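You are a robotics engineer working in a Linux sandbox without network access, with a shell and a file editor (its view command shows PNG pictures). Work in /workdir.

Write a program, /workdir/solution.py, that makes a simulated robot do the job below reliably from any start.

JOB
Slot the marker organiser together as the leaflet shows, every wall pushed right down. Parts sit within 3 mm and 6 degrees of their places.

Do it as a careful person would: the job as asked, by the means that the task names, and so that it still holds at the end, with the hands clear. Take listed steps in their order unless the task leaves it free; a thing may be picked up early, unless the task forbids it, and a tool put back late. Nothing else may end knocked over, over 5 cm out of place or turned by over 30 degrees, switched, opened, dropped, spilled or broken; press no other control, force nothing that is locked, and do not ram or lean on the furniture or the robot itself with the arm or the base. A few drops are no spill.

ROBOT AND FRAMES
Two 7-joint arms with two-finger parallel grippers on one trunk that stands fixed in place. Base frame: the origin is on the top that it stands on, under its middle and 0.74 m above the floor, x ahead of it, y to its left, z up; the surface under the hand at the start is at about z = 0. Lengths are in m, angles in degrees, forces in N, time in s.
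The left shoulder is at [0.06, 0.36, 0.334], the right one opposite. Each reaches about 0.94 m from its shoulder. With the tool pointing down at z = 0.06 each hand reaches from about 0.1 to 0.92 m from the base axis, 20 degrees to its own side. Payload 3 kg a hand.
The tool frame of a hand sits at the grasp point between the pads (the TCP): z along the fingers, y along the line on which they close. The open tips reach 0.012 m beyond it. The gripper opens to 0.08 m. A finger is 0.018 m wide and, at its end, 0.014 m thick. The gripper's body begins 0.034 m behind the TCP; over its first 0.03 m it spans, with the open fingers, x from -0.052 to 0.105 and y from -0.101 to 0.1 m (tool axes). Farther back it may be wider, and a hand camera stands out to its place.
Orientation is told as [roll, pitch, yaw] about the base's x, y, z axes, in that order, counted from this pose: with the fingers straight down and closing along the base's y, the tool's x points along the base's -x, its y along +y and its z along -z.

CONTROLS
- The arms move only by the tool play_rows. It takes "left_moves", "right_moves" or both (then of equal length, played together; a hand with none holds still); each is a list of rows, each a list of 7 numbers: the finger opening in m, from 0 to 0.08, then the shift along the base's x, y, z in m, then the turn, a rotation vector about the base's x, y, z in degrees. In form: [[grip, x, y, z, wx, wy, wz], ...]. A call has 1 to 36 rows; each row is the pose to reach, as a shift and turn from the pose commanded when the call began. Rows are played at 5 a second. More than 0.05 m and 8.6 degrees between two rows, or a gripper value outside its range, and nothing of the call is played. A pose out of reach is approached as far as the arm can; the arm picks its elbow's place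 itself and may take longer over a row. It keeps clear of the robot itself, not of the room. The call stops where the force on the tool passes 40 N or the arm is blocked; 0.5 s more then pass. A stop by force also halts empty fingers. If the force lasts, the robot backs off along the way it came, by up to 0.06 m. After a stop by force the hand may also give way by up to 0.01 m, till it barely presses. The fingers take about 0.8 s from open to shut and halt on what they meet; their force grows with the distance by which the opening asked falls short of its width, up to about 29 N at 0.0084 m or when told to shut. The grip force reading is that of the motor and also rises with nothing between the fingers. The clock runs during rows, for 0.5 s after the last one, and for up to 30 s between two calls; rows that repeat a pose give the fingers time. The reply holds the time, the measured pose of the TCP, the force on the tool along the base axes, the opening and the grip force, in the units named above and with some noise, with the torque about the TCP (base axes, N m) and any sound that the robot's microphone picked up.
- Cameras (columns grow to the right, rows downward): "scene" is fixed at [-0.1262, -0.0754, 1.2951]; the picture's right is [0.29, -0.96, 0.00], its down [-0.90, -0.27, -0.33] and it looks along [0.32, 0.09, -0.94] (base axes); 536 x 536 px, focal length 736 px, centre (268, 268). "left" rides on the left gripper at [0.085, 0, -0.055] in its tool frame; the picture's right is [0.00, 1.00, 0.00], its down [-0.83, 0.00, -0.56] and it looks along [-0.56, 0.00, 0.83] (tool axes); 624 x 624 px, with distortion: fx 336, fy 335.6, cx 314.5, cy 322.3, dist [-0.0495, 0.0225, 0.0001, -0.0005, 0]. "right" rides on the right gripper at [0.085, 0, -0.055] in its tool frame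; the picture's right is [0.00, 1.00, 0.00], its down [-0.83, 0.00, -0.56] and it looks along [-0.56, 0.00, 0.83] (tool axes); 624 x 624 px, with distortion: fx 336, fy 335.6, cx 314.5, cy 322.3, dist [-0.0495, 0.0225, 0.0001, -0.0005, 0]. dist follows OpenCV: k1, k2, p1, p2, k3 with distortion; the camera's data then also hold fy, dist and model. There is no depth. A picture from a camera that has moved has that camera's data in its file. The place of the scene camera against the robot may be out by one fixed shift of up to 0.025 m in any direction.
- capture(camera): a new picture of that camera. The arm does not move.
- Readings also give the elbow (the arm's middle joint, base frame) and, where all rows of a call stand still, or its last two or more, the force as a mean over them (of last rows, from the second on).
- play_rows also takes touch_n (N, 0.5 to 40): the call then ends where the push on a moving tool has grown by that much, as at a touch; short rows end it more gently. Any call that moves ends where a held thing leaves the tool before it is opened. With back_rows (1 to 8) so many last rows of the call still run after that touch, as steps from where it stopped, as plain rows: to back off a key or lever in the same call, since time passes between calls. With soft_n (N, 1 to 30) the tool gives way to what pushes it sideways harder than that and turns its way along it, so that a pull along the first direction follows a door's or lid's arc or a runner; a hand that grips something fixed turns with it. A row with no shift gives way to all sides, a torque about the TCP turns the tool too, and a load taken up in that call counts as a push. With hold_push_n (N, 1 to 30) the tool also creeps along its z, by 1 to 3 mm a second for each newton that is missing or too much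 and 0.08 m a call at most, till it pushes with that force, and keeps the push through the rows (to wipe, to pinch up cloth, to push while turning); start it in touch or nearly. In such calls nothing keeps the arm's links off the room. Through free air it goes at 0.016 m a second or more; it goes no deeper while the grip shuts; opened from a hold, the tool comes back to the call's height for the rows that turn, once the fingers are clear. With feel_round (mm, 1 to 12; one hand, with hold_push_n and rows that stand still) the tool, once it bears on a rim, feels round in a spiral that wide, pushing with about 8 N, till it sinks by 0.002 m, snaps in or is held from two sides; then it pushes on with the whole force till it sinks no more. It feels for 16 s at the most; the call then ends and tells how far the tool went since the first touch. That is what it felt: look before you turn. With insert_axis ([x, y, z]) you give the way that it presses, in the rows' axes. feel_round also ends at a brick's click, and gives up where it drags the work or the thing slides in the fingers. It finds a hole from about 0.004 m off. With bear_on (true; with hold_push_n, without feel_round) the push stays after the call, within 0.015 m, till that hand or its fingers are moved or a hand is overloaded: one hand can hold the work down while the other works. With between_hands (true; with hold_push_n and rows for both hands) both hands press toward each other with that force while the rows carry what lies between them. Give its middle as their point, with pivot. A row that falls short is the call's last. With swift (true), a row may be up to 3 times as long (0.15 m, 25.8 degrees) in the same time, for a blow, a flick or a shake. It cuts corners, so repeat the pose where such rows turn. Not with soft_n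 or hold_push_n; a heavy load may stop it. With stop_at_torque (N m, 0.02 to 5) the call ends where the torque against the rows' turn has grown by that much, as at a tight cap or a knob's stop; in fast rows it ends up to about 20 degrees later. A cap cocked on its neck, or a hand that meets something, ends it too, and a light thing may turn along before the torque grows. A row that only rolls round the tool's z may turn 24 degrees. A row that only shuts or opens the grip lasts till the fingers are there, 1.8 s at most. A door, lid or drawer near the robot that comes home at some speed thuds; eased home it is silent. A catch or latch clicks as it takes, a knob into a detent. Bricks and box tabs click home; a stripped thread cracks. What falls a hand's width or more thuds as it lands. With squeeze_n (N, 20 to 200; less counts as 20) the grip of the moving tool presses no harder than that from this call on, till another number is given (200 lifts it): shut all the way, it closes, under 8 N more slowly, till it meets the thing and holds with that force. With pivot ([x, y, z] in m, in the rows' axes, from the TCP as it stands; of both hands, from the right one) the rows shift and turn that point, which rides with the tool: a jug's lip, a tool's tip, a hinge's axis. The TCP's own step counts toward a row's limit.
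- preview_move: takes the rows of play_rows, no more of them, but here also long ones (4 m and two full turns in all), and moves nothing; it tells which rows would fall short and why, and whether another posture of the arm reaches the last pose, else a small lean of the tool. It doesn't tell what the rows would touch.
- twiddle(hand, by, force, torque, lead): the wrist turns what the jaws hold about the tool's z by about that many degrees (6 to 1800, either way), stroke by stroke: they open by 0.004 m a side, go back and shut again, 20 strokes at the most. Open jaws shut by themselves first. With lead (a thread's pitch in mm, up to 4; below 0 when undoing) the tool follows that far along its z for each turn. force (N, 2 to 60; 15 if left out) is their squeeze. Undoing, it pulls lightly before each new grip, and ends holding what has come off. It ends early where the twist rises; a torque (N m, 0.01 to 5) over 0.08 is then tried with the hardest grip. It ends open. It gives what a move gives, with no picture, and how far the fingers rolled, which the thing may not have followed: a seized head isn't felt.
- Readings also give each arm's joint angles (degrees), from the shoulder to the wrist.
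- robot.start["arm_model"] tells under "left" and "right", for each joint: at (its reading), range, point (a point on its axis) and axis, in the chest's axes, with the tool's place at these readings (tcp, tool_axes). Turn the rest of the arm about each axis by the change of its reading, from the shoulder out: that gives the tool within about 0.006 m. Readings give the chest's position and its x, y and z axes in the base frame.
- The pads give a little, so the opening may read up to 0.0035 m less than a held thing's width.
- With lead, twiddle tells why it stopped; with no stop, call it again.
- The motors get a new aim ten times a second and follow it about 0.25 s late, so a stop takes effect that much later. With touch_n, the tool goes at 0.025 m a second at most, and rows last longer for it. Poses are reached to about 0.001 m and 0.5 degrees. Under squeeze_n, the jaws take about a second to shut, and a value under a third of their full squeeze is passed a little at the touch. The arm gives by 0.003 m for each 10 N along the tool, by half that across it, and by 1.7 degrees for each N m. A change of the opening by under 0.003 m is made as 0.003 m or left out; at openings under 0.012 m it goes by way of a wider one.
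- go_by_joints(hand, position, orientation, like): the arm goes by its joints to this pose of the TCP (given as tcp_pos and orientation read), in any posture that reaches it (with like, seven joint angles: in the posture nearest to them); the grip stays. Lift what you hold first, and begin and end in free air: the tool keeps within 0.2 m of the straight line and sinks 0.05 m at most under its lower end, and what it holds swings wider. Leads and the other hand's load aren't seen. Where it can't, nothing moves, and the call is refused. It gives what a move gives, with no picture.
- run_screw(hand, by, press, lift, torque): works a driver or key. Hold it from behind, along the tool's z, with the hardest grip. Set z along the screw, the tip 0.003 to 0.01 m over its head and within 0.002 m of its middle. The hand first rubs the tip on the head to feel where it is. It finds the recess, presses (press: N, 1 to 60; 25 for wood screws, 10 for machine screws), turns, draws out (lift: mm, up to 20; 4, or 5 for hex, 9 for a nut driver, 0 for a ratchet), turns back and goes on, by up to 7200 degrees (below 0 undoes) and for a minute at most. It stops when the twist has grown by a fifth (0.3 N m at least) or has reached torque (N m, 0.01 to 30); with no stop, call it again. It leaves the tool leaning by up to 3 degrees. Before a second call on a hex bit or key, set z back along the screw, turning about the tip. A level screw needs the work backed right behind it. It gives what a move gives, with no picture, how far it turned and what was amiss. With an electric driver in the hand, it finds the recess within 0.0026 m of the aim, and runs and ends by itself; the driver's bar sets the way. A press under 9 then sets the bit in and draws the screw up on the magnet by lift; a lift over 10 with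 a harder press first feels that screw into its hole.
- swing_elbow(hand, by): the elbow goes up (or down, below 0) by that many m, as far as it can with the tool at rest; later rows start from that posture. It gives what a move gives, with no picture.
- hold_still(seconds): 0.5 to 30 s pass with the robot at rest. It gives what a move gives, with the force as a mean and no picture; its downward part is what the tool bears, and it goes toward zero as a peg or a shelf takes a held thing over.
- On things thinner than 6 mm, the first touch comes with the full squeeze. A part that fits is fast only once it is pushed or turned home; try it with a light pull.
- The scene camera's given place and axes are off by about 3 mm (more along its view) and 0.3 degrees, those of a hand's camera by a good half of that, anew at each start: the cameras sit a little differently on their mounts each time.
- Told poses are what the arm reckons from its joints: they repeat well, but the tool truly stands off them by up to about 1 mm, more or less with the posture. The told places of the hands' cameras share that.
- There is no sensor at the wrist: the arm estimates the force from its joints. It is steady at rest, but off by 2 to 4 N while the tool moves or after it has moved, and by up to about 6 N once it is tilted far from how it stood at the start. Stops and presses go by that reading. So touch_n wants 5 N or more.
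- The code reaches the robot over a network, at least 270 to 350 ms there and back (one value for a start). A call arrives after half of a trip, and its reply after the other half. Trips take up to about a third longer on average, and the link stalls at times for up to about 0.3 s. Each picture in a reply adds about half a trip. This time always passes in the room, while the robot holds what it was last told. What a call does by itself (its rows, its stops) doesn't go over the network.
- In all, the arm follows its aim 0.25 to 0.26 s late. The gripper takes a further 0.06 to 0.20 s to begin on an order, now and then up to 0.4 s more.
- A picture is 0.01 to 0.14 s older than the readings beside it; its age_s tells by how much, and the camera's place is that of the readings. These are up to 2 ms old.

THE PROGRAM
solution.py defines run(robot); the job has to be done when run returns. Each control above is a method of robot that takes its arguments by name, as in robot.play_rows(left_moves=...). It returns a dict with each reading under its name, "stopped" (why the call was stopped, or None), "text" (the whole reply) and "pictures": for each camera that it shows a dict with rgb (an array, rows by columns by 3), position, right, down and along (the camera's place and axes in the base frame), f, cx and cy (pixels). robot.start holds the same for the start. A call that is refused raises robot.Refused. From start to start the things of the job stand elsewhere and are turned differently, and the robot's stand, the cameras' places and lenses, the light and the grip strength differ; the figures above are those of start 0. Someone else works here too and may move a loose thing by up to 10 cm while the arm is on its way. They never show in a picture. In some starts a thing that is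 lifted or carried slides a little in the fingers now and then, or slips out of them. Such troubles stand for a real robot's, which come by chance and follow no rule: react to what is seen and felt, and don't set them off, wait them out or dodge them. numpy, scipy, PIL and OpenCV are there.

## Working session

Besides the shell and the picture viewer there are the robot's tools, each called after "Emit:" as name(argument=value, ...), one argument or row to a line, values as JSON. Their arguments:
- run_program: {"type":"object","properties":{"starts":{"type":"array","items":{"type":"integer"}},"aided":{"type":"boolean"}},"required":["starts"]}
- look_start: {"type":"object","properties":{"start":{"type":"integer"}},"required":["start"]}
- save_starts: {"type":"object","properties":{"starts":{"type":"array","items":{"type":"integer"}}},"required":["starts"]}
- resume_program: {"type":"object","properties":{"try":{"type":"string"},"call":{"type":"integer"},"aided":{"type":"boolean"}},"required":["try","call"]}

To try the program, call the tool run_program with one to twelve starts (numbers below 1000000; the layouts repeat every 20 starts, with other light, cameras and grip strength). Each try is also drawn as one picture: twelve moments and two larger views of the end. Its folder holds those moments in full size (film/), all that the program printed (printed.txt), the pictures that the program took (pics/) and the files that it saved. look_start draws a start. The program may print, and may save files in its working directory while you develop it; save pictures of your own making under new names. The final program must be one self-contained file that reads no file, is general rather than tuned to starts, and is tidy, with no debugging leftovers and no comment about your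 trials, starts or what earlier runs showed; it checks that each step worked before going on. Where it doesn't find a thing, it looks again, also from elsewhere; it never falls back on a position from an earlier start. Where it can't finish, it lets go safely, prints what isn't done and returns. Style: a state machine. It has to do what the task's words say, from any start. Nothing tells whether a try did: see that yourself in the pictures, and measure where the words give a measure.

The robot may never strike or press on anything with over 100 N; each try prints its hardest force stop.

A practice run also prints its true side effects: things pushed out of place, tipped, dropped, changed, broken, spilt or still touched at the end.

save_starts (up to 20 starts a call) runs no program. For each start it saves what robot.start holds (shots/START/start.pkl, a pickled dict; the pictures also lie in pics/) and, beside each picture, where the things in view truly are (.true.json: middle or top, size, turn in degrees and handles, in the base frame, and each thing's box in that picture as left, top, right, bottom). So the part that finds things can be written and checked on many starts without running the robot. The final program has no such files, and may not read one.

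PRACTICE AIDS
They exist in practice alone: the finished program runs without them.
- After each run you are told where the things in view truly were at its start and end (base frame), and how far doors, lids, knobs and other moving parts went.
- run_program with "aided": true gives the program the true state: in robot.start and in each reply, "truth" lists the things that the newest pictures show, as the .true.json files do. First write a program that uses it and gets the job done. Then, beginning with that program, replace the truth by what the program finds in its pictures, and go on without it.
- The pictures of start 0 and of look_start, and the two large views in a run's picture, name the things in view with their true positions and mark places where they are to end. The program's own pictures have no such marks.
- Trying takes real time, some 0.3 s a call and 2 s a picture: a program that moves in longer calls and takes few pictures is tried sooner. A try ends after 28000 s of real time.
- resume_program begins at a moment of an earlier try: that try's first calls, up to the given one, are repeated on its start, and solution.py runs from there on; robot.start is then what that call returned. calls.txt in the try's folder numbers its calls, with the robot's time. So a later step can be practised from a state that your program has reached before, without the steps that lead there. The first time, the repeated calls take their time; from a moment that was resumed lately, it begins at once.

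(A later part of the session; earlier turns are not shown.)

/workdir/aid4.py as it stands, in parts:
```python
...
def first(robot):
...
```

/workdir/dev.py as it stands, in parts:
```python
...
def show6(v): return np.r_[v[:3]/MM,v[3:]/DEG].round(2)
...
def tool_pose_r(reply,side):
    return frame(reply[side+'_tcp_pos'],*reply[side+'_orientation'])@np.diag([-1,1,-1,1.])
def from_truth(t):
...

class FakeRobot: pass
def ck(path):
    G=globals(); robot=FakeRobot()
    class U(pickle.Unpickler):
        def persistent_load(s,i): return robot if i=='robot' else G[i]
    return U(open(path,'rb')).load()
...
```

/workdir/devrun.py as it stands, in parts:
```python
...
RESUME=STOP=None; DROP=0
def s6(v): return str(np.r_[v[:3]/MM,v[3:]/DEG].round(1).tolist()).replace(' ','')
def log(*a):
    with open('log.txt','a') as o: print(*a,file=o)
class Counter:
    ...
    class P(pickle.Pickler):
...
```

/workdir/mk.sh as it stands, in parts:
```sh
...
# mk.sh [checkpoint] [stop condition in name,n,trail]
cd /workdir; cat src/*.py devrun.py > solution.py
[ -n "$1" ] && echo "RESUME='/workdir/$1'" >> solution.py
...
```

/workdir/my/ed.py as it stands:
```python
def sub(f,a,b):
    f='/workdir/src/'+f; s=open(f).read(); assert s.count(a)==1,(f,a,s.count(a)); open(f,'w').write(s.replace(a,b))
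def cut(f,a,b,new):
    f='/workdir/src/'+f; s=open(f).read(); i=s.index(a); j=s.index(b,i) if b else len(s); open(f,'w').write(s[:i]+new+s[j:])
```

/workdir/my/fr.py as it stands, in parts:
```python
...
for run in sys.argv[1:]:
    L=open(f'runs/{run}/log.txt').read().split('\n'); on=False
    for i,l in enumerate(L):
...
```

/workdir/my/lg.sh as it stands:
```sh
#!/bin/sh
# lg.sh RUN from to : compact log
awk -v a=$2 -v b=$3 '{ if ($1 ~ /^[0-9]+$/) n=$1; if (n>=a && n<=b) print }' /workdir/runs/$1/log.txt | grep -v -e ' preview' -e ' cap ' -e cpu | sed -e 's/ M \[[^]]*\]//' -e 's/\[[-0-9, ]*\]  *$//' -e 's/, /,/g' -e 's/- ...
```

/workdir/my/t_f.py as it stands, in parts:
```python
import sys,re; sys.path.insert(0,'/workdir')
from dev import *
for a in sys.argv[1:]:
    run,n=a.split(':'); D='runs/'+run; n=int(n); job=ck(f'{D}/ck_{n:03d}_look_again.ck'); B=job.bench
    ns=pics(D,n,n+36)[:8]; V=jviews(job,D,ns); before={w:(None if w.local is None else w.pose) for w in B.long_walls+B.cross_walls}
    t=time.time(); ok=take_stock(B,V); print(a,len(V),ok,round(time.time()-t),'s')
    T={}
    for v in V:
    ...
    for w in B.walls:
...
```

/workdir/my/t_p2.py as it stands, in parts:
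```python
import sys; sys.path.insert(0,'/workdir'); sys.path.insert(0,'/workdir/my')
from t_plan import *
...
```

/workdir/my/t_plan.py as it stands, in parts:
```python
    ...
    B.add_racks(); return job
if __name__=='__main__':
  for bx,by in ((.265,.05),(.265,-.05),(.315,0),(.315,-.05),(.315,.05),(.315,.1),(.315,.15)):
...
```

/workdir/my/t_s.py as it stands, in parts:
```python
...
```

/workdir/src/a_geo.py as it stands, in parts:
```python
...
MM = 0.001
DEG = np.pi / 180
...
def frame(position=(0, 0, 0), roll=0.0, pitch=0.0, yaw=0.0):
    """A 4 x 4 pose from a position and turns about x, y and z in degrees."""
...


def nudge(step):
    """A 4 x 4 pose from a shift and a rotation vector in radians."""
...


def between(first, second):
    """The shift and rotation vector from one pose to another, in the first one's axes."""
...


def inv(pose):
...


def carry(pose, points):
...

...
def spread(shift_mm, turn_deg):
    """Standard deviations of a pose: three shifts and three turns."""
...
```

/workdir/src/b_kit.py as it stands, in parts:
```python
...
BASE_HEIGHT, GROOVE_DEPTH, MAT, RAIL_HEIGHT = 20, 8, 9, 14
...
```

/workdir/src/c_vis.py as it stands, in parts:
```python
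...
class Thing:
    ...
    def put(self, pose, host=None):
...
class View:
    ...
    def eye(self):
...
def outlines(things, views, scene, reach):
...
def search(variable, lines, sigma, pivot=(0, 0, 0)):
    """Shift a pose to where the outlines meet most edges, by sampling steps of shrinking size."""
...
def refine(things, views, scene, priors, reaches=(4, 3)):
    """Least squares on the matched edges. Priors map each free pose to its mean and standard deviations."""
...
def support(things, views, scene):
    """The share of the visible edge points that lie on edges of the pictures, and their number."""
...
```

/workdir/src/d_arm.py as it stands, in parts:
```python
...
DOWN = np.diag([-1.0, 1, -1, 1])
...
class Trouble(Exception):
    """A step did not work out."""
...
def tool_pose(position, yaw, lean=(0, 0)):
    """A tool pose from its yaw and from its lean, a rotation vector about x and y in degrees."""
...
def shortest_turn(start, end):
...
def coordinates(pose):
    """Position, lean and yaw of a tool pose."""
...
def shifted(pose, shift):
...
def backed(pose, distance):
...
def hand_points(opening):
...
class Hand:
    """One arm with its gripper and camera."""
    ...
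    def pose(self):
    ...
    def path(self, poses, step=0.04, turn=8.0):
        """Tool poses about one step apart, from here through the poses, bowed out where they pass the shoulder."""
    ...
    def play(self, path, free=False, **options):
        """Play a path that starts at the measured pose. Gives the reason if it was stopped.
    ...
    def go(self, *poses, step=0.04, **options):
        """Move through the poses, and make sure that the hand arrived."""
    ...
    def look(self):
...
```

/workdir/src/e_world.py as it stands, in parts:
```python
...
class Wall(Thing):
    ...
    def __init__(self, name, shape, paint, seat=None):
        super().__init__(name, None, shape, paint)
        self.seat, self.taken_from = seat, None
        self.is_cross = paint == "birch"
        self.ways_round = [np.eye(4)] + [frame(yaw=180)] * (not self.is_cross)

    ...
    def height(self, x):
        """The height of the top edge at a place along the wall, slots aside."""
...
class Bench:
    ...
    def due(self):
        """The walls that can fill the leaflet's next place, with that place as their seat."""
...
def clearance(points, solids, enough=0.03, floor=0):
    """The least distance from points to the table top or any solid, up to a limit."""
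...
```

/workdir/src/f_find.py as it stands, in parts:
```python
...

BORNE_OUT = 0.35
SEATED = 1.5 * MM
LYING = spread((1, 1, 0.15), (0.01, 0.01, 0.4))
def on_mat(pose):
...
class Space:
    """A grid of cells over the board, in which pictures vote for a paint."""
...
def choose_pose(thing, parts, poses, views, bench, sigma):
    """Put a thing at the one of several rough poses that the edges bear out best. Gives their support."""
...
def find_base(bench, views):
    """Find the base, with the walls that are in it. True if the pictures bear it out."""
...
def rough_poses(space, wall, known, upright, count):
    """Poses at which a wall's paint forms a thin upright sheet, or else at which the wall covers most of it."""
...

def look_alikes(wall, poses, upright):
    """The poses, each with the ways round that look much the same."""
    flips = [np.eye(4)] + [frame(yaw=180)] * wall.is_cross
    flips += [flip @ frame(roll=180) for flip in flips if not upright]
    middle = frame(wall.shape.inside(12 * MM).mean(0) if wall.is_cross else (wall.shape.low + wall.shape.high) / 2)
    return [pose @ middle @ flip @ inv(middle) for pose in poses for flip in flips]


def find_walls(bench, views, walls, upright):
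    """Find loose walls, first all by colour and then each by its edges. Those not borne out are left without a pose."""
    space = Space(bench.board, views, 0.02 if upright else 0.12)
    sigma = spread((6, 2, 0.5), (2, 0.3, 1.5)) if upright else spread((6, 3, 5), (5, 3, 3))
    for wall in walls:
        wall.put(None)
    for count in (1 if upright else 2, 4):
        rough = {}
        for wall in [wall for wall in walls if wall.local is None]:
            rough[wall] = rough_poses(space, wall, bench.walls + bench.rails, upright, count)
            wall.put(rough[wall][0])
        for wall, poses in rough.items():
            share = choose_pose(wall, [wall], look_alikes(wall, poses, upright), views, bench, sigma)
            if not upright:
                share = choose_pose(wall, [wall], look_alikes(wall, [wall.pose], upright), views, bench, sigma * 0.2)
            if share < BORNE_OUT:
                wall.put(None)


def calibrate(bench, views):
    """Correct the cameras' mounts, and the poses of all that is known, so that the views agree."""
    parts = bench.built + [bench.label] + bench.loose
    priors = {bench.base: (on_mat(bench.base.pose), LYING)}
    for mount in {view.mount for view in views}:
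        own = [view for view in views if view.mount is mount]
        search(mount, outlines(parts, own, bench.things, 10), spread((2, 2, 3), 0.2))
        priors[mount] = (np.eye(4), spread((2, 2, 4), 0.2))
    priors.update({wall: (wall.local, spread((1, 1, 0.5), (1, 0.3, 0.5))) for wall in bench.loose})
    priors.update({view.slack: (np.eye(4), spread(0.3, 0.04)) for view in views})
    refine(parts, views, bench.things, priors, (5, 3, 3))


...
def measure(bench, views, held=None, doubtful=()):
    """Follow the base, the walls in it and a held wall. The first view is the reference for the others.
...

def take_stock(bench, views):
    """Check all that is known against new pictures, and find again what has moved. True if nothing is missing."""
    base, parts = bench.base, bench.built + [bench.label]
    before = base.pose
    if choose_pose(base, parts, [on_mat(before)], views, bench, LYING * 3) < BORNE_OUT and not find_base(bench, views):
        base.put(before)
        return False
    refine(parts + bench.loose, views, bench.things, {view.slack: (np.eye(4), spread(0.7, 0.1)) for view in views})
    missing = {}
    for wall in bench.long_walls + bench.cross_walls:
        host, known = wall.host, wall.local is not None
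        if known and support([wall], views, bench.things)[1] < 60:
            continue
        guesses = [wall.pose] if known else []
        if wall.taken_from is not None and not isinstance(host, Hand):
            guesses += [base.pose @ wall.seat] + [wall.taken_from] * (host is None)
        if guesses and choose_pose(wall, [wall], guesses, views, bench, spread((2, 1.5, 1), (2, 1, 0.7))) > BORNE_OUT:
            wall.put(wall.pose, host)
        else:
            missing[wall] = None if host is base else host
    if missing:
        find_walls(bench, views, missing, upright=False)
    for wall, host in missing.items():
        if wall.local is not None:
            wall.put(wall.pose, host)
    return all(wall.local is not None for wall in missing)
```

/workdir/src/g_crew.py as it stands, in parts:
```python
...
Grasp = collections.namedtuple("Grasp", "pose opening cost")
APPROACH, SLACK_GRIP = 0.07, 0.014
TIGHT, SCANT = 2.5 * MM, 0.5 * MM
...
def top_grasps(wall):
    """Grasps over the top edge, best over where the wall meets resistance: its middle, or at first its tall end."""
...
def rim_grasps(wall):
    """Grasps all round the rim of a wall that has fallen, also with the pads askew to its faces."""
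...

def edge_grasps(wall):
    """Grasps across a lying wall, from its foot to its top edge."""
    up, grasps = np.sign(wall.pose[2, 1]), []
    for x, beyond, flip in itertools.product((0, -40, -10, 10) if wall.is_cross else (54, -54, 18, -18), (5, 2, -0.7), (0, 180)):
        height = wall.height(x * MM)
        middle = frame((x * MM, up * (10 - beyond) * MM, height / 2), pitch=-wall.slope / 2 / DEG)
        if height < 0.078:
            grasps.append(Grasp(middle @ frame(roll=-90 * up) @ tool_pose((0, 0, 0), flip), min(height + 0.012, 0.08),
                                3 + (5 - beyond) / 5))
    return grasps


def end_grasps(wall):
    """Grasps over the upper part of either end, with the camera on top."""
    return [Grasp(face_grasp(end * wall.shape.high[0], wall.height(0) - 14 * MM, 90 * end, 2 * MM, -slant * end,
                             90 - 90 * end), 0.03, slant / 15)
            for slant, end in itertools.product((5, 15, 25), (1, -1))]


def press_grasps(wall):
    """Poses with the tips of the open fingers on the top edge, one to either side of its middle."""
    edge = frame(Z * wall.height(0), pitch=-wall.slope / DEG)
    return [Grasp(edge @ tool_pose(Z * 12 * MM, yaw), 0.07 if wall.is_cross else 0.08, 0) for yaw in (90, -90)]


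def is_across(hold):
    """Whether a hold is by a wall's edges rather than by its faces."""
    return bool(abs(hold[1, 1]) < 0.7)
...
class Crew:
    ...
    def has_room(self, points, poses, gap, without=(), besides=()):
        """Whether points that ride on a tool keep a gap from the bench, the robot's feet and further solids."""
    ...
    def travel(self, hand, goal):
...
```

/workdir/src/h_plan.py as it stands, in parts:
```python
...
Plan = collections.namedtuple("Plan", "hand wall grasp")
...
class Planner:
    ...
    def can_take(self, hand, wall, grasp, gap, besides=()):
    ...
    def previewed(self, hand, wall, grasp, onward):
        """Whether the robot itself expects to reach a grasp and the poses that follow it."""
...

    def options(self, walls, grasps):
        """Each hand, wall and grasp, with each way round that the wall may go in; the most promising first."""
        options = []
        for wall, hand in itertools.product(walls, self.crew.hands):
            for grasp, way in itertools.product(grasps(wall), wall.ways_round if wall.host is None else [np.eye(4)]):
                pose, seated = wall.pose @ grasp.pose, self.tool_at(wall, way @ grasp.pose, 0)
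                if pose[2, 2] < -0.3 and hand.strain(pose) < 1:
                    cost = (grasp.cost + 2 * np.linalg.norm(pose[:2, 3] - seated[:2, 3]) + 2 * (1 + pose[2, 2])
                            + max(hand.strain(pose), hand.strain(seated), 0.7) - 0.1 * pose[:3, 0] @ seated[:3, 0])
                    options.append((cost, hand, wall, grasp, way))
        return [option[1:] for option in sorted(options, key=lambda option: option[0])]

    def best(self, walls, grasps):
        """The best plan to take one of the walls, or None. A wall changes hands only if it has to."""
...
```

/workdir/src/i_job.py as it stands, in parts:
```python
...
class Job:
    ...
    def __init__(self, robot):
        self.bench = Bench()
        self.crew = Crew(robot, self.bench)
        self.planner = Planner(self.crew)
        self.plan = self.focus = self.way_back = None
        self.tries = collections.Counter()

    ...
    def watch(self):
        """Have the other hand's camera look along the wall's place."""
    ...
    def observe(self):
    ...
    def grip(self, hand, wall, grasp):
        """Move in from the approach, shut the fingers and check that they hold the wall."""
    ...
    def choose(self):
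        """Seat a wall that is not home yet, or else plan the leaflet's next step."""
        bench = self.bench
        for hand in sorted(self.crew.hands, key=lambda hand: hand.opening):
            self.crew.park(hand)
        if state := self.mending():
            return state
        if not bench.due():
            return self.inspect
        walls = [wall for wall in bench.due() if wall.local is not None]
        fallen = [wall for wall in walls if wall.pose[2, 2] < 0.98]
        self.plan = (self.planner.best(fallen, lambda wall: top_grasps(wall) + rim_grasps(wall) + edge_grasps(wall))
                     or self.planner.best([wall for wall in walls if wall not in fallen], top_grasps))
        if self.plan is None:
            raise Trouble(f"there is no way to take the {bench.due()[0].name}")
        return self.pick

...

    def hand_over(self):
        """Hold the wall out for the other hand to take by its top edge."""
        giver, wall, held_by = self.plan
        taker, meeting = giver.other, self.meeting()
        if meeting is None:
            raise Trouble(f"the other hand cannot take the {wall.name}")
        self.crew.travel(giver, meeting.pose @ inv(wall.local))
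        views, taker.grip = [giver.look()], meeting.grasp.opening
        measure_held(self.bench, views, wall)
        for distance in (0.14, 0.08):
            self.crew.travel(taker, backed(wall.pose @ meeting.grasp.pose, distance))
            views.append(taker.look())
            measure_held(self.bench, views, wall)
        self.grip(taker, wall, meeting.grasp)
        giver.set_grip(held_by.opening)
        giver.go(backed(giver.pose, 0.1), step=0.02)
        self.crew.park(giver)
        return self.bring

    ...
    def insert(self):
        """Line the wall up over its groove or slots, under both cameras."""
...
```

```bash
cd /workdir && python3 - <<'E'
import sys
sys.path.insert(0,'/workdir/my')
from ed import *
cut('f_find.py','def find_walls(','def calibrate(','''def find_walls(bench, views, walls, upright, guesses=()):
    """Find loose walls, first all by colour and then each by its edges. Those not borne out are left without a pose."""
    space = Space(bench.board, views, 0.02 if upright else 0.12)
    sigma = spread((6, 2, 0.5), (2, 0.3, 1.5)) if upright else spread((6, 3, 5), (5, 3, 3))
    for wall in walls:
        wall.put(None)
    for count in (1 if upright else 2, 4):
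        rough = {}
        for wall in [wall for wall in walls if wall.local is None]:
            rough[wall] = rough_poses(space, wall, bench.walls + bench.rails, upright, count)
            wall.put(rough[wall][0])
        for wall, poses in rough.items():
            share = choose_pose(wall, [wall], [*look_alikes(wall, poses, upright), *guesses], views, bench, sigma)
            if not upright:
                share = choose_pose(wall, [wall], look_alikes(wall, [wall.pose], upright), views, bench, sigma * 0.3)
            if share < BORNE_OUT:
                wall.put(None)


''')
cut('f_find.py','def take_stock(',None,'''def find_again(bench, views, wall):
    """Look for a wall where it was, where it came from and where it was bound for, and then all over the board."""
    host, share = wall.host, 0
    astray = wall.taken_from is not None and host is None
    if wall.local is not None:
        if not astray and support([wall], views, bench.things)[1] < 60:
            return
        wall.last_seen = wall.pose
    guesses = [] if wall.last_seen is None else [wall.last_seen]
    if wall.taken_from is not None and not isinstance(host, Hand):
        guesses += [bench.base.pose @ wall.seat] + [wall.taken_from] * astray
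    if guesses:
        share = choose_pose(wall, [wall], guesses, views, bench, spread((2, 1.5, 1), (2, 1, 0.7)))
    if share < (CERTAIN if astray else BORNE_OUT):
        host, guesses = None if host is bench.base else host, [wall.pose] if guesses else []
        for upright in (True, False) if wall.taken_from is None else (False,):
            find_walls(bench, views, [wall], upright, guesses)
            if wall.local is not None:
                break
    if wall.local is not None:
        wall.put(wall.pose, host)


def take_stock(bench, views):
    """Check all that is known against new pictures, first the walls last handled. True if nothing is missing."""
    base, parts = bench.base, bench.built + [bench.label]
    before = base.pose
    if choose_pose(base, parts, [on_mat(before)], views, bench, LYING * 3) < BORNE_OUT and not find_base(bench, views):
        base.put(before)
        return False
    refine(parts + bench.loose, views, bench.things, {view.slack: (np.eye(4), spread(0.7, 0.1)) for view in views})
    walls = sorted(bench.long_walls + bench.cross_walls, key=lambda wall: wall.taken_from is None or wall.is_in)
    for wall in walls:
        find_again(bench, views, wall)
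    return all(wall.local is not None for wall in walls)
''')
sub('f_find.py','BORNE_OUT = 0.35','BORNE_OUT, CERTAIN = 0.35, 0.6')
sub('e_world.py','self.seat, self.taken_from = seat, None','self.seat, self.taken_from, self.last_seen = seat, None, None')
s=open('dev.py').read()
s=s.replace("class FakeRobot: pass","Wall.last_seen=None\nclass FakeRobot: pass"); open('dev.py','w').write(s)
s=open('devrun.py').read()
s=s.replace("def s6(v)","Wall.last_seen=None\ndef s6(v)",1); open('devrun.py','w').write(s)
E
(python3 my/t_f.py 038_start23:429 038_start23:748 038_start23:73 > my/o1.txt 2>&1 &) ; python3 my/t_f.py 038_start24:400 038_start47:617 038_start47:657 038_start24:803 038_start47:289; sleep 25; cat my/o1.txt; grep -h "== pick" runs/038_start23/log.txt | sed -n '2p'; grep -h "== pick" runs/038_start47/log.txt | sed -n '3p'; n=$(grep "== pick" runs/038_start47/log.txt | sed -n '3p' | awk '{print $3}'); sh my/lg.sh 038_start47 $n $((n+12)) 150; n=$(grep "== pick" runs/038_start23/log.txt | sed -n '2p' | awk '{print $3}'); sh my/lg.sh 038_start23 $n $((n+16)) 190
```

```text
038_start24:400 8 True 33 s
   cross wall err [ 0. -1.  0.] tilt 8 8 [  0.69 927.14]
038_start47:617 8 True 15 s
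   cross wall err [-1. -1. -0.] tilt 0 0 [  0.77 890.6 ]
038_start47:657 8 True 36 s
   cross wall err [  7.  -0. -25.] tilt 161 0 [  0.57 988.16]
038_start24:803 8 True 37 s
   cross wall err [-0. -0.  0.] tilt 8 8 [  0.79 990.64]
038_start47:289 6 True 17 s
   yellow err [-1.  0.  0.] tilt 89 90 [   0.72 1040.31]
038_start23:429 8 True 35 s
   cross wall err [0. 0. 1.] tilt 62 63 [  0.54 967.69]
038_start23:748 8 False 75 s
038_start23:73 7 False 36 s
   blue err [-0. -1.  0.] tilt 51 51 [   0.65 2400.85]
== pick 135 right blue [0.0,0.0,89.0,24.0,0.0,-0.0]
== pick 165 left red [-18.0,-5.0,38.5,-0.0,-127.3,127.3]
== pick 165 left red [-18.0,-5.0,38.5,0,-127.3,127.3]
166 l 7 [0.4382,0.3605,0.3535] [-16.0,-1.1,-95.0] F [1.8,1.4,1.1] w 0.0799 
167 l 7 [0.4258,0.301,0.1085] [-31.9,0.1,-90.2] F [0.7,1.4,0.1] w 0.0799 
169 l 2 [0.4042,0.3012,0.0753] [-31.9,0.1,-90.2] F [0.4,1.4,0.1] w 0.0799 
170 l 4 [0.387,0.3005,0.0485] [-31.8,-0.3,-90.3] F [1.3,1.7,-1.8] w 0.0799 
171 l 1 [0.3873,0.3005,0.0485] [-31.8,-0.3,-90.3] F [1.4,1.5,-1.8] w 0.0758 
== bring 171
== hand_over 171
172 l 11 [0.4007,0.2049,0.1711] [-22.7,-14.6,-50.7] F [-0.3,1.3,-0.2] w 0.0758 
173 l 10 [0.4133,0.1093,0.2541] [-47.2,-25.6,-6.2] F [0.3,0.2,-2.9] w 0.0758 
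175 r 10 [0.3601,-0.1954,0.451] [-25.7,-2.0,144.8] F [-2.2,1.4,2.5] w 0.0144 
176 r swing_elbow [0.3601,-0.1964,0.4506] [-25.7,-2.2,144.7] F [-2.2,1.7,2.5] w 0.0144 
177 r 9 [0.2805,0.0018,0.3355] [-43.3,25.6,173.5] F [-2.2,-0.4,1.0] w 0.0144 
== pick 135 right blue [0,0.0,89.0,24.0,0,0]
136 r 11 [0.3242,-0.1256,0.3603] [-13.3,1.2,94.8] F [-1.7,-0.6,1.0] w 0.0255 
137 r swing_elbow [0.3252,-0.1249,0.3608] [-13.3,1.2,94.9] F [-1.0,-0.5,1.6] w 0.0255 
138 r 11 [0.2,0.1699,0.1404] [-26.9,0,89.9] F [-1.0,0.8,0.9] w 0.0255 
139 r swing_elbow [0.1997,0.1699,0.141] [-26.9,-0.1,89.9] F [-1.4,0.2,0.8] w 0.0255 
141 r 3 [0.2182,0.1696,0.1052] [-26.8,0.5,90.3] F [-1.4,0.1,0] w 0.0255 
142 r 2 [0.2327,0.1694,0.0794] [-27.0,0.1,89.8] F [0.9,0.9,0.1] w 0.0255 
143 r 1 [0.2335,0.1702,0.0838] [-27.8,-0.1,89.8] F [1.4,-0.5,10.8] w 0.0073 
== bring 143
144 r 11 [0.283,0.0905,0.1792] [-17.1,0.1,90.0] F [1.2,1.0,-0.1] w 0.0032 
145 r 11 [0.3737,-0.0509,0.1401] [0.9,0.1,90.1] F [0.2,-1.1,0.4] w 0.0032 
   measure [314.9,-49.6,8.9,0,0,0]  sup 0.79
147 r 1 [0.3747,-0.0493,0.1446] [0.2,-0.2,90.1] F [-0.8,0.1,0.2] w 0.0032 
== insert 147
149 l 8 [0.4421,0.2369,0.3853] [-2.1,-15.7,-107.8] F [1.3,0.5,-1.6] w 0.0801 
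150 l 7 [0.4361,0.0817,0.2183] [-0.2,-30.0,-114.9] F [0.5,0.2,-2.1] w 0.0801 
```

```bash
cd /workdir && python3 my/t_s.py 038_start47 ck_657_look_again.ck 657 690 | grep "cross"; python3 - <<'E'
import cv2
im=cv2.imread('/workdir/my/c.png'); cv2.imwrite('/workdir/my/c.png',cv2.resize(im,None,fx=0.75,fy=0.75,interpolation=cv2.INTER_AREA))
E
```

```text
cross wall None [334.   -37.38   8.16  -0.14  -0.03  -0.02] [334. -37.  52.] [  0.79 791.9 ]
cross wall base [313.4  102.48  43.46  -0.25   5.39  -1.08] [317. 103.  87.] [  0.61 744.5 ]
cross wall None [ 313.85 -158.12    8.72   -0.15    0.02   -0.31] [ 314. -158.   52.] [  0.69 848.86]
cross wall None [313.69 -77.67   8.14   0.02  -0.01 179.79] [314. -78.  52.] [  0.74 736.77]
cross wall None [ 313.44 -198.19    9.01   -0.17    0.1   179.88] [ 313. -198.   53.] [  0.58 660.43]
sloping cross wall [0.334, -0.037, 0.052] 0.0 0
sloping cross wall [0.315, -0.077, 0.052] 180.0 0
sloping cross wall [0.318, 0.102, 0.087] -1.0 5
sloping cross wall [0.315, -0.157, 0.052] 0.0 0
sloping cross wall [0.315, -0.197, 0.052] 180.0 0
```

View /workdir/my/c.png

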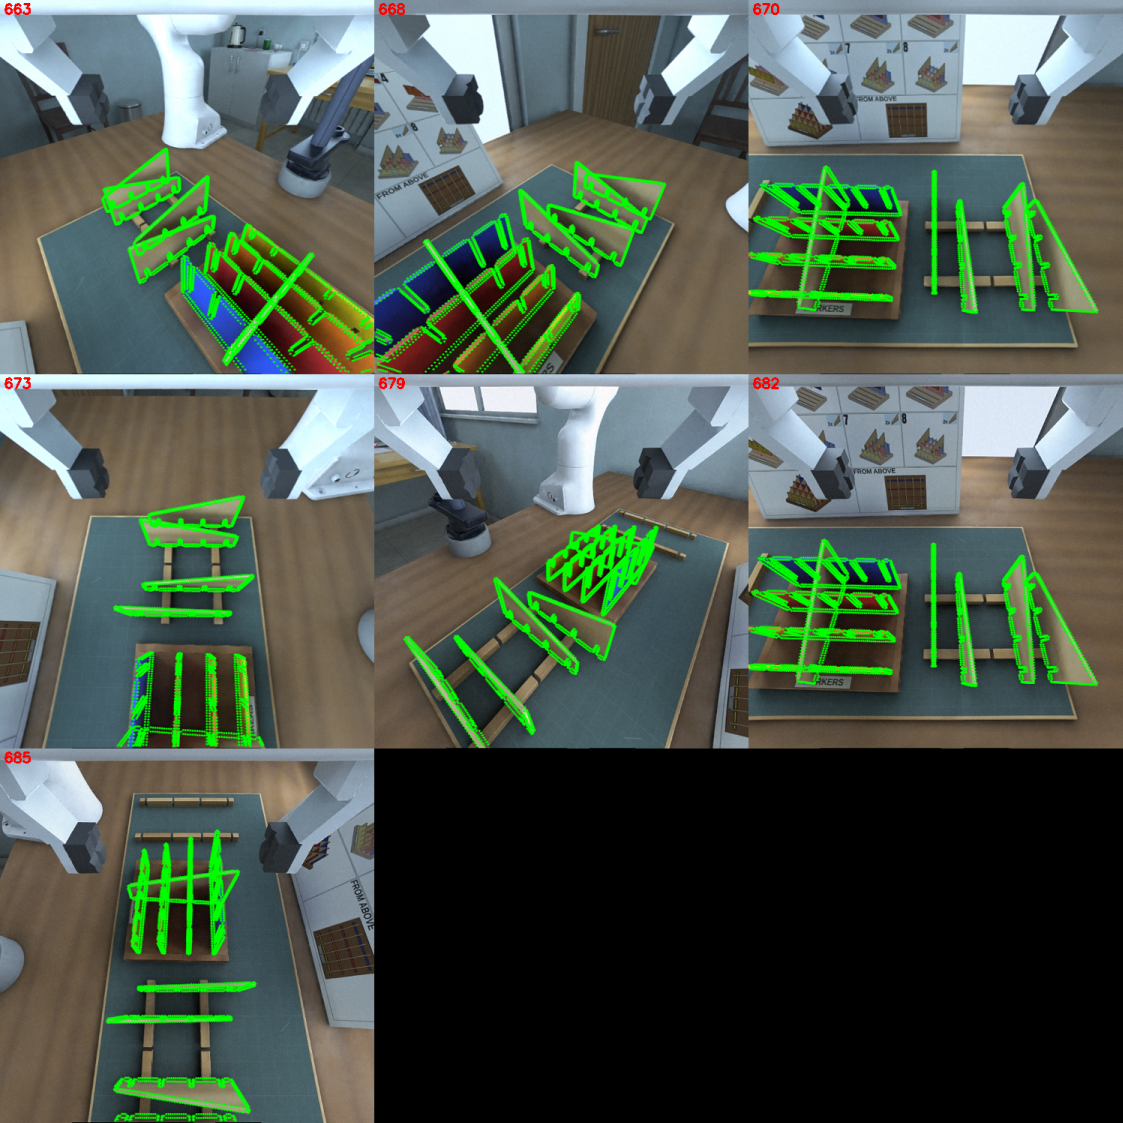

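```bash
cd /workdir && python3 - <<'E'
import sys
sys.path.insert(0,'/workdir/my')
from ed import *
cut('f_find.py','def look_alikes(','def find_walls(','''def look_alikes(wall, poses, upright):
    """The poses, each with the ways round that look much the same."""
    bisector = frame(Z * wall.height(0) / 2, pitch=-wall.slope / 2 / DEG)
    flips = [np.eye(4)] + [frame(yaw=180)] * wall.is_cross
    flips += [flip @ bisector @ frame(roll=180) @ inv(bisector) for flip in flips if not upright]
    return [pose @ flip for pose in poses for flip in flips]


''')
E
cat > my/t_g.py <<'E'
import sys; sys.path.insert(0,'/workdir')
from dev import *
job=ck('runs/038_start23/ck_429_look_again.ck'); B=job.bench; P=job.planner; Hand.reaches=lambda s,*a:True
W=job.plan.wall
for h in job.crew.hands:
    c=coordinates(h.rest); job.crew.readings[h.side+'_tcp_pos']=list(c[:3]); job.crew.readings[h.side+'_orientation']=[0,0,c[5]]
G=lambda wall: top_grasps(wall) + rim_grasps(wall) + edge_grasps(wall)
for gone in (0,1,4):
    others=sorted([w for w in B.cross_walls if w is not W and w.local is not None],key=lambda w:-w.pose[1,3])
    for w in others[:gone]: w.put(None)
    W.put(frame((0.311,-0.188,0.032),yaw=1,roll=63)@frame((0,0,-0.0435)))
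    for nm,g in (('rim',rim_grasps),('edge',edge_grasps)):
        o=P.options([W],g); ok=[x for x in o if P.can_take(*x[:3],SCANT)]
        print(gone,nm,len(o),len(ok),[(x[0].side,show6(between(np.eye(4),x[2].pose@DOWN)).tolist(),round(x[2].cost,1)) for x in ok[:3]])
    t=time.time(); p=P.best([W],G); print(p and (p.hand.side,p.grasp.opening,p.grasp.cost,show6(between(np.eye(4),p.grasp.pose@DOWN))),time.time()-t)
E
(python3 my/t_f.py 038_start47:657 038_start47:657 038_start47:657 > my/o1.txt 2>&1 &) ; python3 my/t_g.py; sleep 30; cat my/o1.txt
```

```text
0 rim 401 0 []
0 edge 48 0 []
None 4.942228555679321
1 rim 401 0 []
1 edge 48 0 []
None 4.003754138946533
4 rim 401 0 []
4 edge 48 0 []
None 4.330376148223877
```

```bash
cd /workdir && cat my/o1.txt; python3 - <<'E'
import sys
sys.path.insert(0,'/workdir/my')
from ed import *
cut('g_crew.py','def edge_grasps(','def end_grasps(','''def edge_grasps(wall):
    """Grasps across a lying wall from its foot to its top edge, square to it or more nearly upright."""
    up, rising, grasps = np.sign(wall.pose[2, 1]), np.copysign(1, wall.pose[2, 2]), []
    places = (0, -40, -10, 10) if wall.is_cross else (54, -54, 18, -18)
    for x, beyond, flip, skew in itertools.product(places, (5, 2, -0.7), (0, 180), (0, 6, 12)):
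        height = wall.height(x * MM)
        lower_edge = frame((x * MM, 0, height / 2), pitch=-wall.slope / 2 / DEG) @ frame(-Z * rising * height / 2)
        middle = lower_edge @ frame(roll=skew * up * rising) @ frame((0, up * (10 - beyond) * MM, rising * height / 2))
        if height < 0.078:
            grasps.append(Grasp(middle @ frame(roll=-90 * up) @ tool_pose((0, 0, 0), flip), min(height + 0.012, 0.08),
                                3 + (5 - beyond) / 5 + skew / 12))
    return grasps


def drag_grasps(wall):
    """Upright poses with the tips of the fingers on a lying wall, best near its middle and level with each other."""
    normal, grasps = wall.pose[:3, 1] * np.sign(wall.pose[2, 1]), []
    yaw = np.arctan2(wall.pose[1, 0], wall.pose[0, 0]) / DEG
    for x, share, turn in itertools.product((0, 20, -20, 40, -40), (0.4, 0.25, 0.6), (90, -90, 0, 180)):
        pose = tool_pose(carry(wall.pose, (x * MM, 0, wall.height(x * MM) * share)), yaw + turn)
        rise = (2 * MM + np.abs(normal @ pose[:3, :2]) @ (9 * MM, 21 * MM)) / normal[2]
        grasps.append(Grasp(inv(wall.pose) @ backed(pose, rise + 12 * MM), SLACK_GRIP,
                            abs(x) / 20 + 5 * abs(share - 0.4) + rise / (4 * MM)))
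    return sorted(grasps, key=lambda grasp: grasp.cost)


''')
sub('h_plan.py','''    def options(self, walls, grasps):''','''    def resting(self, wall, pose):
        """Where a wall comes to lie flat, on the rails or on the mat, when it is slid to a pose; or None."""
        bench, middle, normal = self.bench, wall.points.mean(0), pose[:3, 1]
        flat = nudge(np.r_[0, 0, 0, shortest_turn(normal, Z * np.sign(normal[2]))]) @ pose @ frame(middle)
        for level, supports in ((MAT + RAIL_HEIGHT, bench.rails), (MAT, [bench.board])):
            flat[:3, 3] = *carry(pose, middle)[:2], (level + 2) * MM
            points = carry(flat, wall.points - middle)
            borne = np.min([thing.shape.distance(carry(inv(thing.pose), points)) for thing in supports], 0) < 3.5 * MM
            if borne.any() and clearance(points, bench.solids(wall, *supports)) > -1 * MM:
                hull = cv2.convexHull(np.float32(points[borne, :2] / MM))
                if cv2.pointPolygonTest(hull, tuple(flat[:2, 3] / MM), True) > 12:
                    return flat @ frame(-middle)
        return None

    def slides(self, wall):
        """The shifts that bring a lying wall to where it can be taken, the shortest first."""
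        bench, start = self.bench, wall.pose
        points = carry(start, wall.points)
        solids = bench.solids(wall, bench.board, *bench.rails * bool(points[:, 2].max() > (MAT + RAIL_HEIGHT) * MM))
        room = min(clearance(points, solids), 0) - 1 * MM
        for distance, angle in itertools.product((0.02, 0.04, 0.06, 0.08, 0.11), range(0, 360, 45)):
            shift = distance * (bench.board.pose @ frame(yaw=angle))[:3, 0]
            if all(clearance(points + part, solids) > room for part in np.linspace(0, shift, 12)):
                wall.put(self.resting(wall, shifted(start, shift)))
                useful = wall.local is not None and any(
                    self.can_take(*option[:3], TIGHT) for option in self.options([wall], edge_grasps))
                wall.put(start)
                if useful:
                    yield shift

    def dragging(self, wall):
        """A plan and a shift to slide a lying wall to where it can be taken, or None."""
        for shift in self.slides(wall):
            for grasp, hand in itertools.product(drag_grasps(wall), self.crew.hands):
                way = [shifted(wall.pose @ grasp.pose, part) for part in np.linspace(0, shift, 5)]
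                if (max(map(hand.strain, way)) < 1 and self.crew.has_room(hand_points(grasp.opening), way, SCANT, [wall])
                        and self.can_take(hand, wall, grasp._replace(pose=backed(grasp.pose, 2 * MM)), SCANT)
                        and self.previewed(hand, wall, grasp, way[-1:])):
                    return Plan(hand, wall, grasp), shift
        return None

    def options(self, walls, grasps):''')
cut('i_job.py','''        if self.plan is None:
            raise Trouble(f"there is no way''','''    def hand_over(self):''','''        if self.plan:
            return self.pick
        for wall in fallen:
            if wall.pose[2, 2] < 0.7 and (dragging := self.planner.dragging(wall)):
                self.plan, self.shift = dragging
                return self.drag
        raise Trouble(f"there is no way to take the {bench.due()[0].name}")

    def approach(self):
        """Bring the hand over its grasp, and look at the wall from there."""
        hand, wall, grasp = self.plan
        bench = self.bench
        self.focus, hand.grip = carry(wall.pose, wall.points.mean(0)), grasp.opening
        self.crew.travel(hand, backed(wall.pose @ grasp.pose, APPROACH))
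        view = hand.look()
        if wall.is_in:
            measure(bench, [view])
        else:
            search(wall, outlines([wall], [view], bench.things, 12), spread((2, 1, 0.3), (1, 0.2, 0.3)))
            refine([wall], [view], bench.things, {wall: (wall.local, spread((1, 1, 0.3), (0.5, 0.2, 0.5)))})
            if support([wall], [view], bench.things)[0] < BORNE_OUT:
                raise Trouble(f"the {wall.name} is not where it was")
        wall.taken_from = wall.pose

    def drag(self):
        """Slide a fallen wall under two fingertips to where the fingers can get round it."""
        hand, wall, grasp = self.plan
        self.approach()
        pose = wall.pose @ grasp.pose
        hand.go(backed(pose, 0.01), step=0.02, touch_n=12)
        hand.play(hand.path([backed(pose, -5 * MM)], 0.005), touch_n=6)
        hand.play([hand.pose] * 3 + hand.path([shifted(hand.pose, self.shift)], 0.005), hold_push_n=10)
        hand.play(hand.path([backed(hand.pose, APPROACH)], 0.02))
        wall.put(self.planner.resting(wall, shifted(wall.pose, self.shift)))
        self.focus = self.focus + self.shift
        return self.look_again

    def pick(self):
        """Take hold of a wall, either to bring it to its place or to set it right where it is."""
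        hand, wall, grasp = self.plan
        in_base = wall.is_in
        self.approach()
        self.grip(hand, wall, grasp)
        if not in_base:
            return self.bring
        if wall.is_cross:
            return self.lap
        self.watch()
        self.observe()
        return self.seat

''')
sub('i_job.py','self.plan = self.focus = self.way_back = None','self.plan = self.shift = self.focus = self.way_back = None')
E
cat > my/t_g.py <<'E'
import sys; sys.path.insert(0,'/workdir')
from dev import *
Hand.reaches=lambda s,*a:True
G=lambda wall: top_grasps(wall) + rim_grasps(wall) + edge_grasps(wall)
def rest(job):
    for h in job.crew.hands:
        c=coordinates(h.rest); job.crew.readings[h.side+'_tcp_pos']=list(c[:3]); job.crew.readings[h.side+'_orientation']=[0,0,c[5]]
def plan(job,W,tag):
    t=time.time(); P=job.planner; keep=W.pose; p=P.best([W],G)
    if p: print(tag,'GRASP',p.hand.side,'edge' if is_across(p.grasp.pose) else 'face',round(p.grasp.opening,3),round(p.grasp.cost,1),round(time.time()-t),flush=True); return
    d=P.dragging(W)
    if not d: print(tag,'NONE',round(time.time()-t),flush=True); return
    W.put(P.resting(W,shifted(W.pose,d[1]))); p=P.best([W],G)
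    print(tag,'DRAG',d[0].hand.side,(d[1]*1000).round(),round(d[0].grasp.cost,1),'then',p and (p.hand.side,round(p.grasp.cost,1)),round(time.time()-t),flush=True); W.put(keep)
if __name__=='__main__':
    job=ck('runs/038_start41/ck_141_choose.ck'); rest(job); plan(job,job.bench.long_walls[1],'red')
    job=ck('runs/038_start23/ck_429_look_again.ck'); B=job.bench; W=job.plan.wall; rest(job)
    for gone in (0,1,4):
        others=sorted([w for w in B.cross_walls if w is not W and w.local is not None],key=lambda w:-w.pose[1,3])
        for w in others[:gone]: w.put(None)
        W.put(frame((0.311,-0.188,0.032),yaw=1,roll=63)@frame((0,0,-0.0435))); plan(job,W,gone)
E
python3 my/t_g.py
```

```text
038_start47:657 8 True 28 s
   cross wall err [ 0. -0. -0.] tilt 0 0 [  0.79 898.95]
038_start47:657 8 True 25 s
   cross wall err [ 0. -0. -0.] tilt 0 0 [  0.79 899.09]
038_start47:657 8 True 26 s
   cross wall err [ 0. -0. -0.] tilt 0 0 [  0.79 899.43]
red DRAG left [-80.   0.   0.] 1.0 then ('left', 3.0) 20
0 NONE 6
1 DRAG left [-28. -28.   0.] 2.7 then ('left', 4.1) 14
4 DRAG left [-28. -28.   0.] 2.7 then ('left', 4.1) 13
```

```bash
cd /workdir && python3 - <<'E'
import sys
sys.path.insert(0,'/workdir/my')
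from ed import *
sub('h_plan.py','''            if borne.any() and clearance(points, bench.solids(wall, *supports)) > -1 * MM:''','''            if borne.any() and clearance(points, bench.solids(wall, *supports)) > 2 * MM:''')
sub('h_plan.py','True) > 12:','True) > 8:')
cut('h_plan.py','''        for distance, angle in itertools.product((0.02,''','''    def dragging(''','''        ways = [(bench.board.pose @ frame(yaw=angle))[:3, 0] for angle in range(0, 360, 45)]
        for steps in range(1, 23):
            shifts = {5 * MM * steps * way: way for way in ways}
''')
E
python3 - <<'E'
import sys
sys.path.insert(0,'/workdir/my')
from ed import *
cut('h_plan.py','''        for steps in range(1, 23):''','''    def dragging(''','''        for distance in np.arange(5, 120, 5) * MM:
            ways = [way for way in ways if all(clearance(points + way * (distance - part), solids) > room
                                               for part in (0, 1.7 * MM, 3.3 * MM))]
            for way in ways:
                wall.put(self.resting(wall, shifted(start, way * distance)))
                useful = wall.local is not None and any(
                    self.can_take(*option[:3], TIGHT) for option in self.options([wall], edge_grasps))
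                wall.put(start)
                if useful:
                    yield way * distance

''')
E
python3 my/t_g.py
```

```text
red NONE 13
0 NONE 6
1 DRAG left [-28. -28.   0.] 2.7 then ('left', 4.1) 19
4 DRAG left [-28. -28.   0.] 2.7 then ('left', 4.1) 17
```

```bash
cd /workdir && cat > my/t_h.py <<'E'
import sys; sys.path.insert(0,'/workdir/my')
from t_g import *
job=ck('runs/038_start41/ck_141_choose.ck'); rest(job); W=job.bench.long_walls[1]; P=job.planner; B=job.bench; st=W.pose
for d in (35,40,45,50,55):
    p=P.resting(W,shifted(st,-X*d*MM)); print(d,p is not None)
    if p is not None:
        W.put(p); o=P.options([W],edge_grasps)
        for h,w,g,_ in o[:3]:
            pose=W.pose@g.pose; pts=carry(pose,hand_points(g.opening))
            print('  ',pose[:3,3].round(3),[(t.name,round(clearance(pts,[(t.pose,t.shape)],floor=-1)*1000,1)) for t in B.things+[B.board,B.leaflet] if clearance(pts,[(t.pose,t.shape)],floor=-1)<0.004],round(clearance(carry(backed(pose,0.003),hand_points(0.08)),[(W.pose,W.shape)])*1000,1))
        print(sum(P.can_take(*x[:3],TIGHT) for x in o),sum(P.can_take(*x[:3],SCANT) for x in o),len(o)); W.put(st)
print([(s*1000).round() for s in P.slides(W)])
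E
python3 my/t_h.py
```

```text
35 False
40 True
   [0.38 0.12 0.03] [('red', np.float64(1.5)), ('yellow', np.float64(-1.6)), ('rail', np.float64(-5.2))] 1.5
   [0.38 0.15 0.03] [('red', np.float64(1.5)), ('yellow', np.float64(-1.6))] 1.5
   [0.38 0.19 0.03] [('red', np.float64(1.5)), ('yellow', np.float64(-1.5))] 1.5
0 0 192
45 True
   [0.37 0.12 0.03] [('red', np.float64(1.5)), ('yellow', np.float64(-1.9)), ('rail', np.float64(-5.2))] 1.5
   [0.37 0.15 0.03] [('red', np.float64(1.5)), ('yellow', np.float64(-1.9))] 1.5
   [0.37 0.19 0.03] [('red', np.float64(1.5)), ('yellow', np.float64(-1.8))] 1.5
0 0 192
50 True
   [0.37 0.12 0.03] [('red', np.float64(1.5)), ('yellow', np.float64(-1.6)), ('rail', np.float64(-5.2))] 1.5
   [0.37 0.15 0.03] [('red', np.float64(1.5)), ('yellow', np.float64(-1.6))] 1.5
   [0.37 0.19 0.03] [('red', np.float64(1.5)), ('yellow', np.float64(-1.5))] 1.5
0 0 192
55 True
   [0.36 0.12 0.03] [('red', np.float64(1.5)), ('yellow', np.float64(-1.9)), ('rail', np.float64(-5.2))] 1.5
   [0.36 0.15 0.03] [('red', np.float64(1.5)), ('yellow', np.float64(-1.9))] 1.5
   [0.36 0.19 0.03] [('red', np.float64(1.5)), ('yellow', np.float64(-1.9))] 1.5
0 0 192
[]
```

```bash
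cd /workdir && python3 - <<'E'
import sys
sys.path.insert(0,'/workdir/my')
from ed import *
cut('g_crew.py','def edge_grasps(','def drag_grasps(','''def edge_grasps(wall):
    """Grasps across a lying wall from its foot to its top edge, also askew with one finger deeper than the other."""
    up, grasps = np.sign(wall.pose[2, 1]), []
    places = (0, -40, -10, 10) if wall.is_cross else (54, -54, 18, -18)
    for x, beyond, flip, skew in itertools.product(places, (5, 2, -0.7), (0, 180), (0, 6, -6, 12, -12)):
        height = wall.height(x * MM)
        across = Z * np.copysign(height / 2, skew)
        edge = frame((x * MM, 0, height / 2), pitch=-wall.slope / 2 / DEG) @ frame(-across)
        middle = edge @ frame(roll=skew * up) @ frame(across + Y * up * (10 - beyond) * MM)
        if height < 0.078:
            grasps.append(Grasp(middle @ frame(roll=-90 * up) @ tool_pose((0, 0, 0), flip), min(height + 0.012, 0.08),
                                3 + (5 - beyond) / 5 + abs(skew) / 12))
    return grasps


''')
sub('h_plan.py','''                    return flat @ frame(-middle)
        return None''','''                    return flat @ frame(-middle)
        return pose if abs(normal[2]) > 0.96 and pose[2, 3] < 0.03 and clearance(
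            carry(pose, wall.points), bench.solids(wall, bench.board, *bench.rails)) > 2 * MM else None''')
E
python3 my/t_g.py
```

```text
red DRAG left [-53.  53.   0.] 1.0 then ('left', 4.6) 82
0 NONE 6
1 DRAG left [-28. -28.   0.] 2.7 then ('left', 4.1) 26
4 DRAG left [-28. -28.   0.] 2.7 then ('left', 4.1) 23
```

```bash
cd /workdir && cat > my/t_h.py <<'E'
import sys; sys.path.insert(0,'/workdir/my')
from t_g import *
job=ck('runs/038_start41/ck_141_choose.ck'); rest(job); W=job.bench.long_walls[1]; P=job.planner; B=job.bench; st=W.pose
for d in (0,10,20,25,40):
    p=P.resting(W,shifted(st,-X*d*MM)); print(d,p is not None)
    if p is not None:
        W.put(p); res=[]
        for g in edge_grasps(W):
            pose=W.pose@g.pose; c=[]
            for back in (0,0.003):
                pts=carry(backed(pose,back),hand_points(g.opening))
                c.append(min((round(clearance(pts,[(t.pose,t.shape)],floor=-1)*1000,1),t.name) for t in B.things+[B.board,B.leaflet] if t is not W))
            res.append((min(c[0][0]+2.2,c[1][0]),c,pose[:3,3].round(3),pose[:3,2].round(2),round(g.cost,1)))
        for r in sorted(res,key=lambda r:-r[0])[:2]: print('  ',str(r[1:]).replace('np.float64',''))
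        W.put(st)
E
python3 my/t_h.py
```

```text
0 True
   ([((-11.6), 'leaflet'), ((-10.2), 'leaflet')], array([0.42, 0.23, 0.02]), array([ 0.01,  0.  , -1.  ]), 5.1)
   ([((-11.6), 'leaflet'), ((-10.2), 'leaflet')], array([0.42, 0.23, 0.02]), array([ 0.01,  0.  , -1.  ]), 5.1)
10 True
   ([((-3.0), 'leaflet'), ((-1.6), 'leaflet')], array([0.41, 0.19, 0.02]), array([ 0.01,  0.  , -1.  ]), 5.1)
   ([((-3.0), 'leaflet'), ((-1.6), 'leaflet')], array([0.41, 0.19, 0.02]), array([ 0.01,  0.  , -1.  ]), 5.1)
20 True
   ([((-1.1), 'leaflet'), ((0.0), 'leaflet')], array([0.4 , 0.19, 0.03]), array([-0.1,  0. , -1. ]), 4.6)
   ([((-1.1), 'leaflet'), ((0.0), 'leaflet')], array([0.4 , 0.19, 0.03]), array([-0.1,  0. , -1. ]), 4.6)
25 True
   ([((-0.2), 'board'), ((2.8), 'board')], array([0.39, 0.19, 0.03]), array([-0.1,  0. , -1. ]), 4.6)
   ([((-0.2), 'board'), ((2.8), 'board')], array([0.39, 0.19, 0.03]), array([-0.1,  0. , -1. ]), 4.6)
40 True
   ([((0.2), 'rail'), ((0.8), 'yellow')], array([0.38, 0.12, 0.03]), array([-0.1 , -0.  , -0.99]), 4.6)
   ([((0.2), 'rail'), ((0.8), 'yellow')], array([0.38, 0.12, 0.03]), array([-0.1 , -0.  , -0.99]), 4.6)
```

```bash
cd /workdir && cat > my/t_h.py <<'E'
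import sys,re; sys.path.insert(0,'/workdir/my')
from t_g import *
def fall(W,tilt,way,dz=14,slide=0):
    p=W.pose; n=p[:3,1]; s=np.sign(n@way)
    return shifted(p,Z*(dz+2)*MM+np.array(way)*slide*MM)@frame(roll=-s*tilt)
for run in sys.argv[1:]:
    L=[l.split() for l in open(f'runs/{run}/log.txt') if l.startswith('== pick')]; seen=collections.Counter()
    for l in L:
        n,name=int(l[2]),l[4]; job=ck(f'runs/{run}/ck_{n:03d}_pick.ck'); W=job.plan.wall; rest(job); B=job.bench
        if W.is_in or W.pose[2,2]<0.99 or W.taken_from is not None: continue
        k=len(B.built)-1; st=W.pose
        if name=='blue': C=[(52,-X),(60,X)]
        elif name=='orange': C=[(112,-X,16,5),(90,X)]
        elif name=='cross' and k in(4,8):
            C=[]
            for way in (Y,-Y):
                d=[(w.pose[:3,3]-st[:3,3])@way for w in B.cross_walls if w in B.loose and w is not W]; d=min([x for x in d if x>0],default=1)
                end=max((carry(r.pose,[r.shape.low,r.shape.high])@way).max() for r in B.rails[2:])-st[:3,3]@way
                C.append((33,way) if d<0.05 else (90,way) if end>0.04 else (68,way) if way[1]>0 else (105,way,16,3))
        else: continue
        for c in C: W.put(st); W.put(fall(W,*c)); plan(job,W,f'{run} {name}{k} {c[0]} {c[1][:2]}')
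E
(python3 my/t_h.py 038_start24 038_start41 > my/o1.txt 2>&1 &) ; python3 my/t_h.py 037_start28 036_start12 2>&1 | tail -20; sleep 20; cat my/o1.txt
```

```text
037_start28 blue0 52 [-1. -0.] GRASP right face 0.018 3.3 6
037_start28 blue0 60 [1. 0.] NONE 17
037_start28 orange2 112 [-1. -0.] NONE 21
037_start28 orange2 90 [1. 0.] GRASP right edge 0.075 4.1 8
037_start28 cross4 68 [0. 1.] NONE 11
037_start28 cross4 33 [-0. -1.] GRASP left face 0.022 7.2 19
037_start28 cross8 90 [0. 1.] GRASP left edge 0.075 3.0 7
037_start28 cross8 105 [-0. -1.] GRASP left edge 0.061 3.6 9
036_start12 blue0 52 [-1. -0.] GRASP right face 0.025 7.9 10
036_start12 blue0 60 [1. 0.] NONE 16
036_start12 orange2 112 [-1. -0.] DRAG right [55.  0.  0.] 2.2 then ('right', 4.1) 18
036_start12 orange2 90 [1. 0.] GRASP right edge 0.075 3.0 7
036_start12 cross4 33 [0. 1.] GRASP right face 0.025 7.6 5
036_start12 cross4 33 [-0. -1.] GRASP right face 0.022 4.8 2
036_start12 cross8 90 [0. 1.] GRASP left edge 0.075 3.0 8
036_start12 cross8 105 [-0. -1.] GRASP left edge 0.071 3.5 7
038_start24 blue0 52 [-1. -0.] GRASP right face 0.025 5.8 4
038_start24 blue0 60 [1. 0.] NONE 17
038_start24 orange2 112 [-1. -0.] DRAG right [30.  0.  0.] 1.5 then ('right', 3.0) 16
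038_start24 orange2 90 [1. 0.] GRASP right edge 0.075 3.0 8
038_start24 cross4 33 [0. 1.] GRASP right face 0.025 7.6 6
038_start24 cross4 33 [-0. -1.] GRASP right face 0.022 5.6 7
038_start24 cross8 68 [0. 1.] DRAG right [ -0. -75.   0.] 2.5 then ('left', 3.5) 25
038_start24 cross8 90 [-0. -1.] DRAG right [-11. -11.   0.] 0.5 then None 42
038_start41 blue0 52 [-1. -0.] GRASP right face 0.022 4.0 4
038_start41 blue0 60 [1. 0.] NONE 18
```

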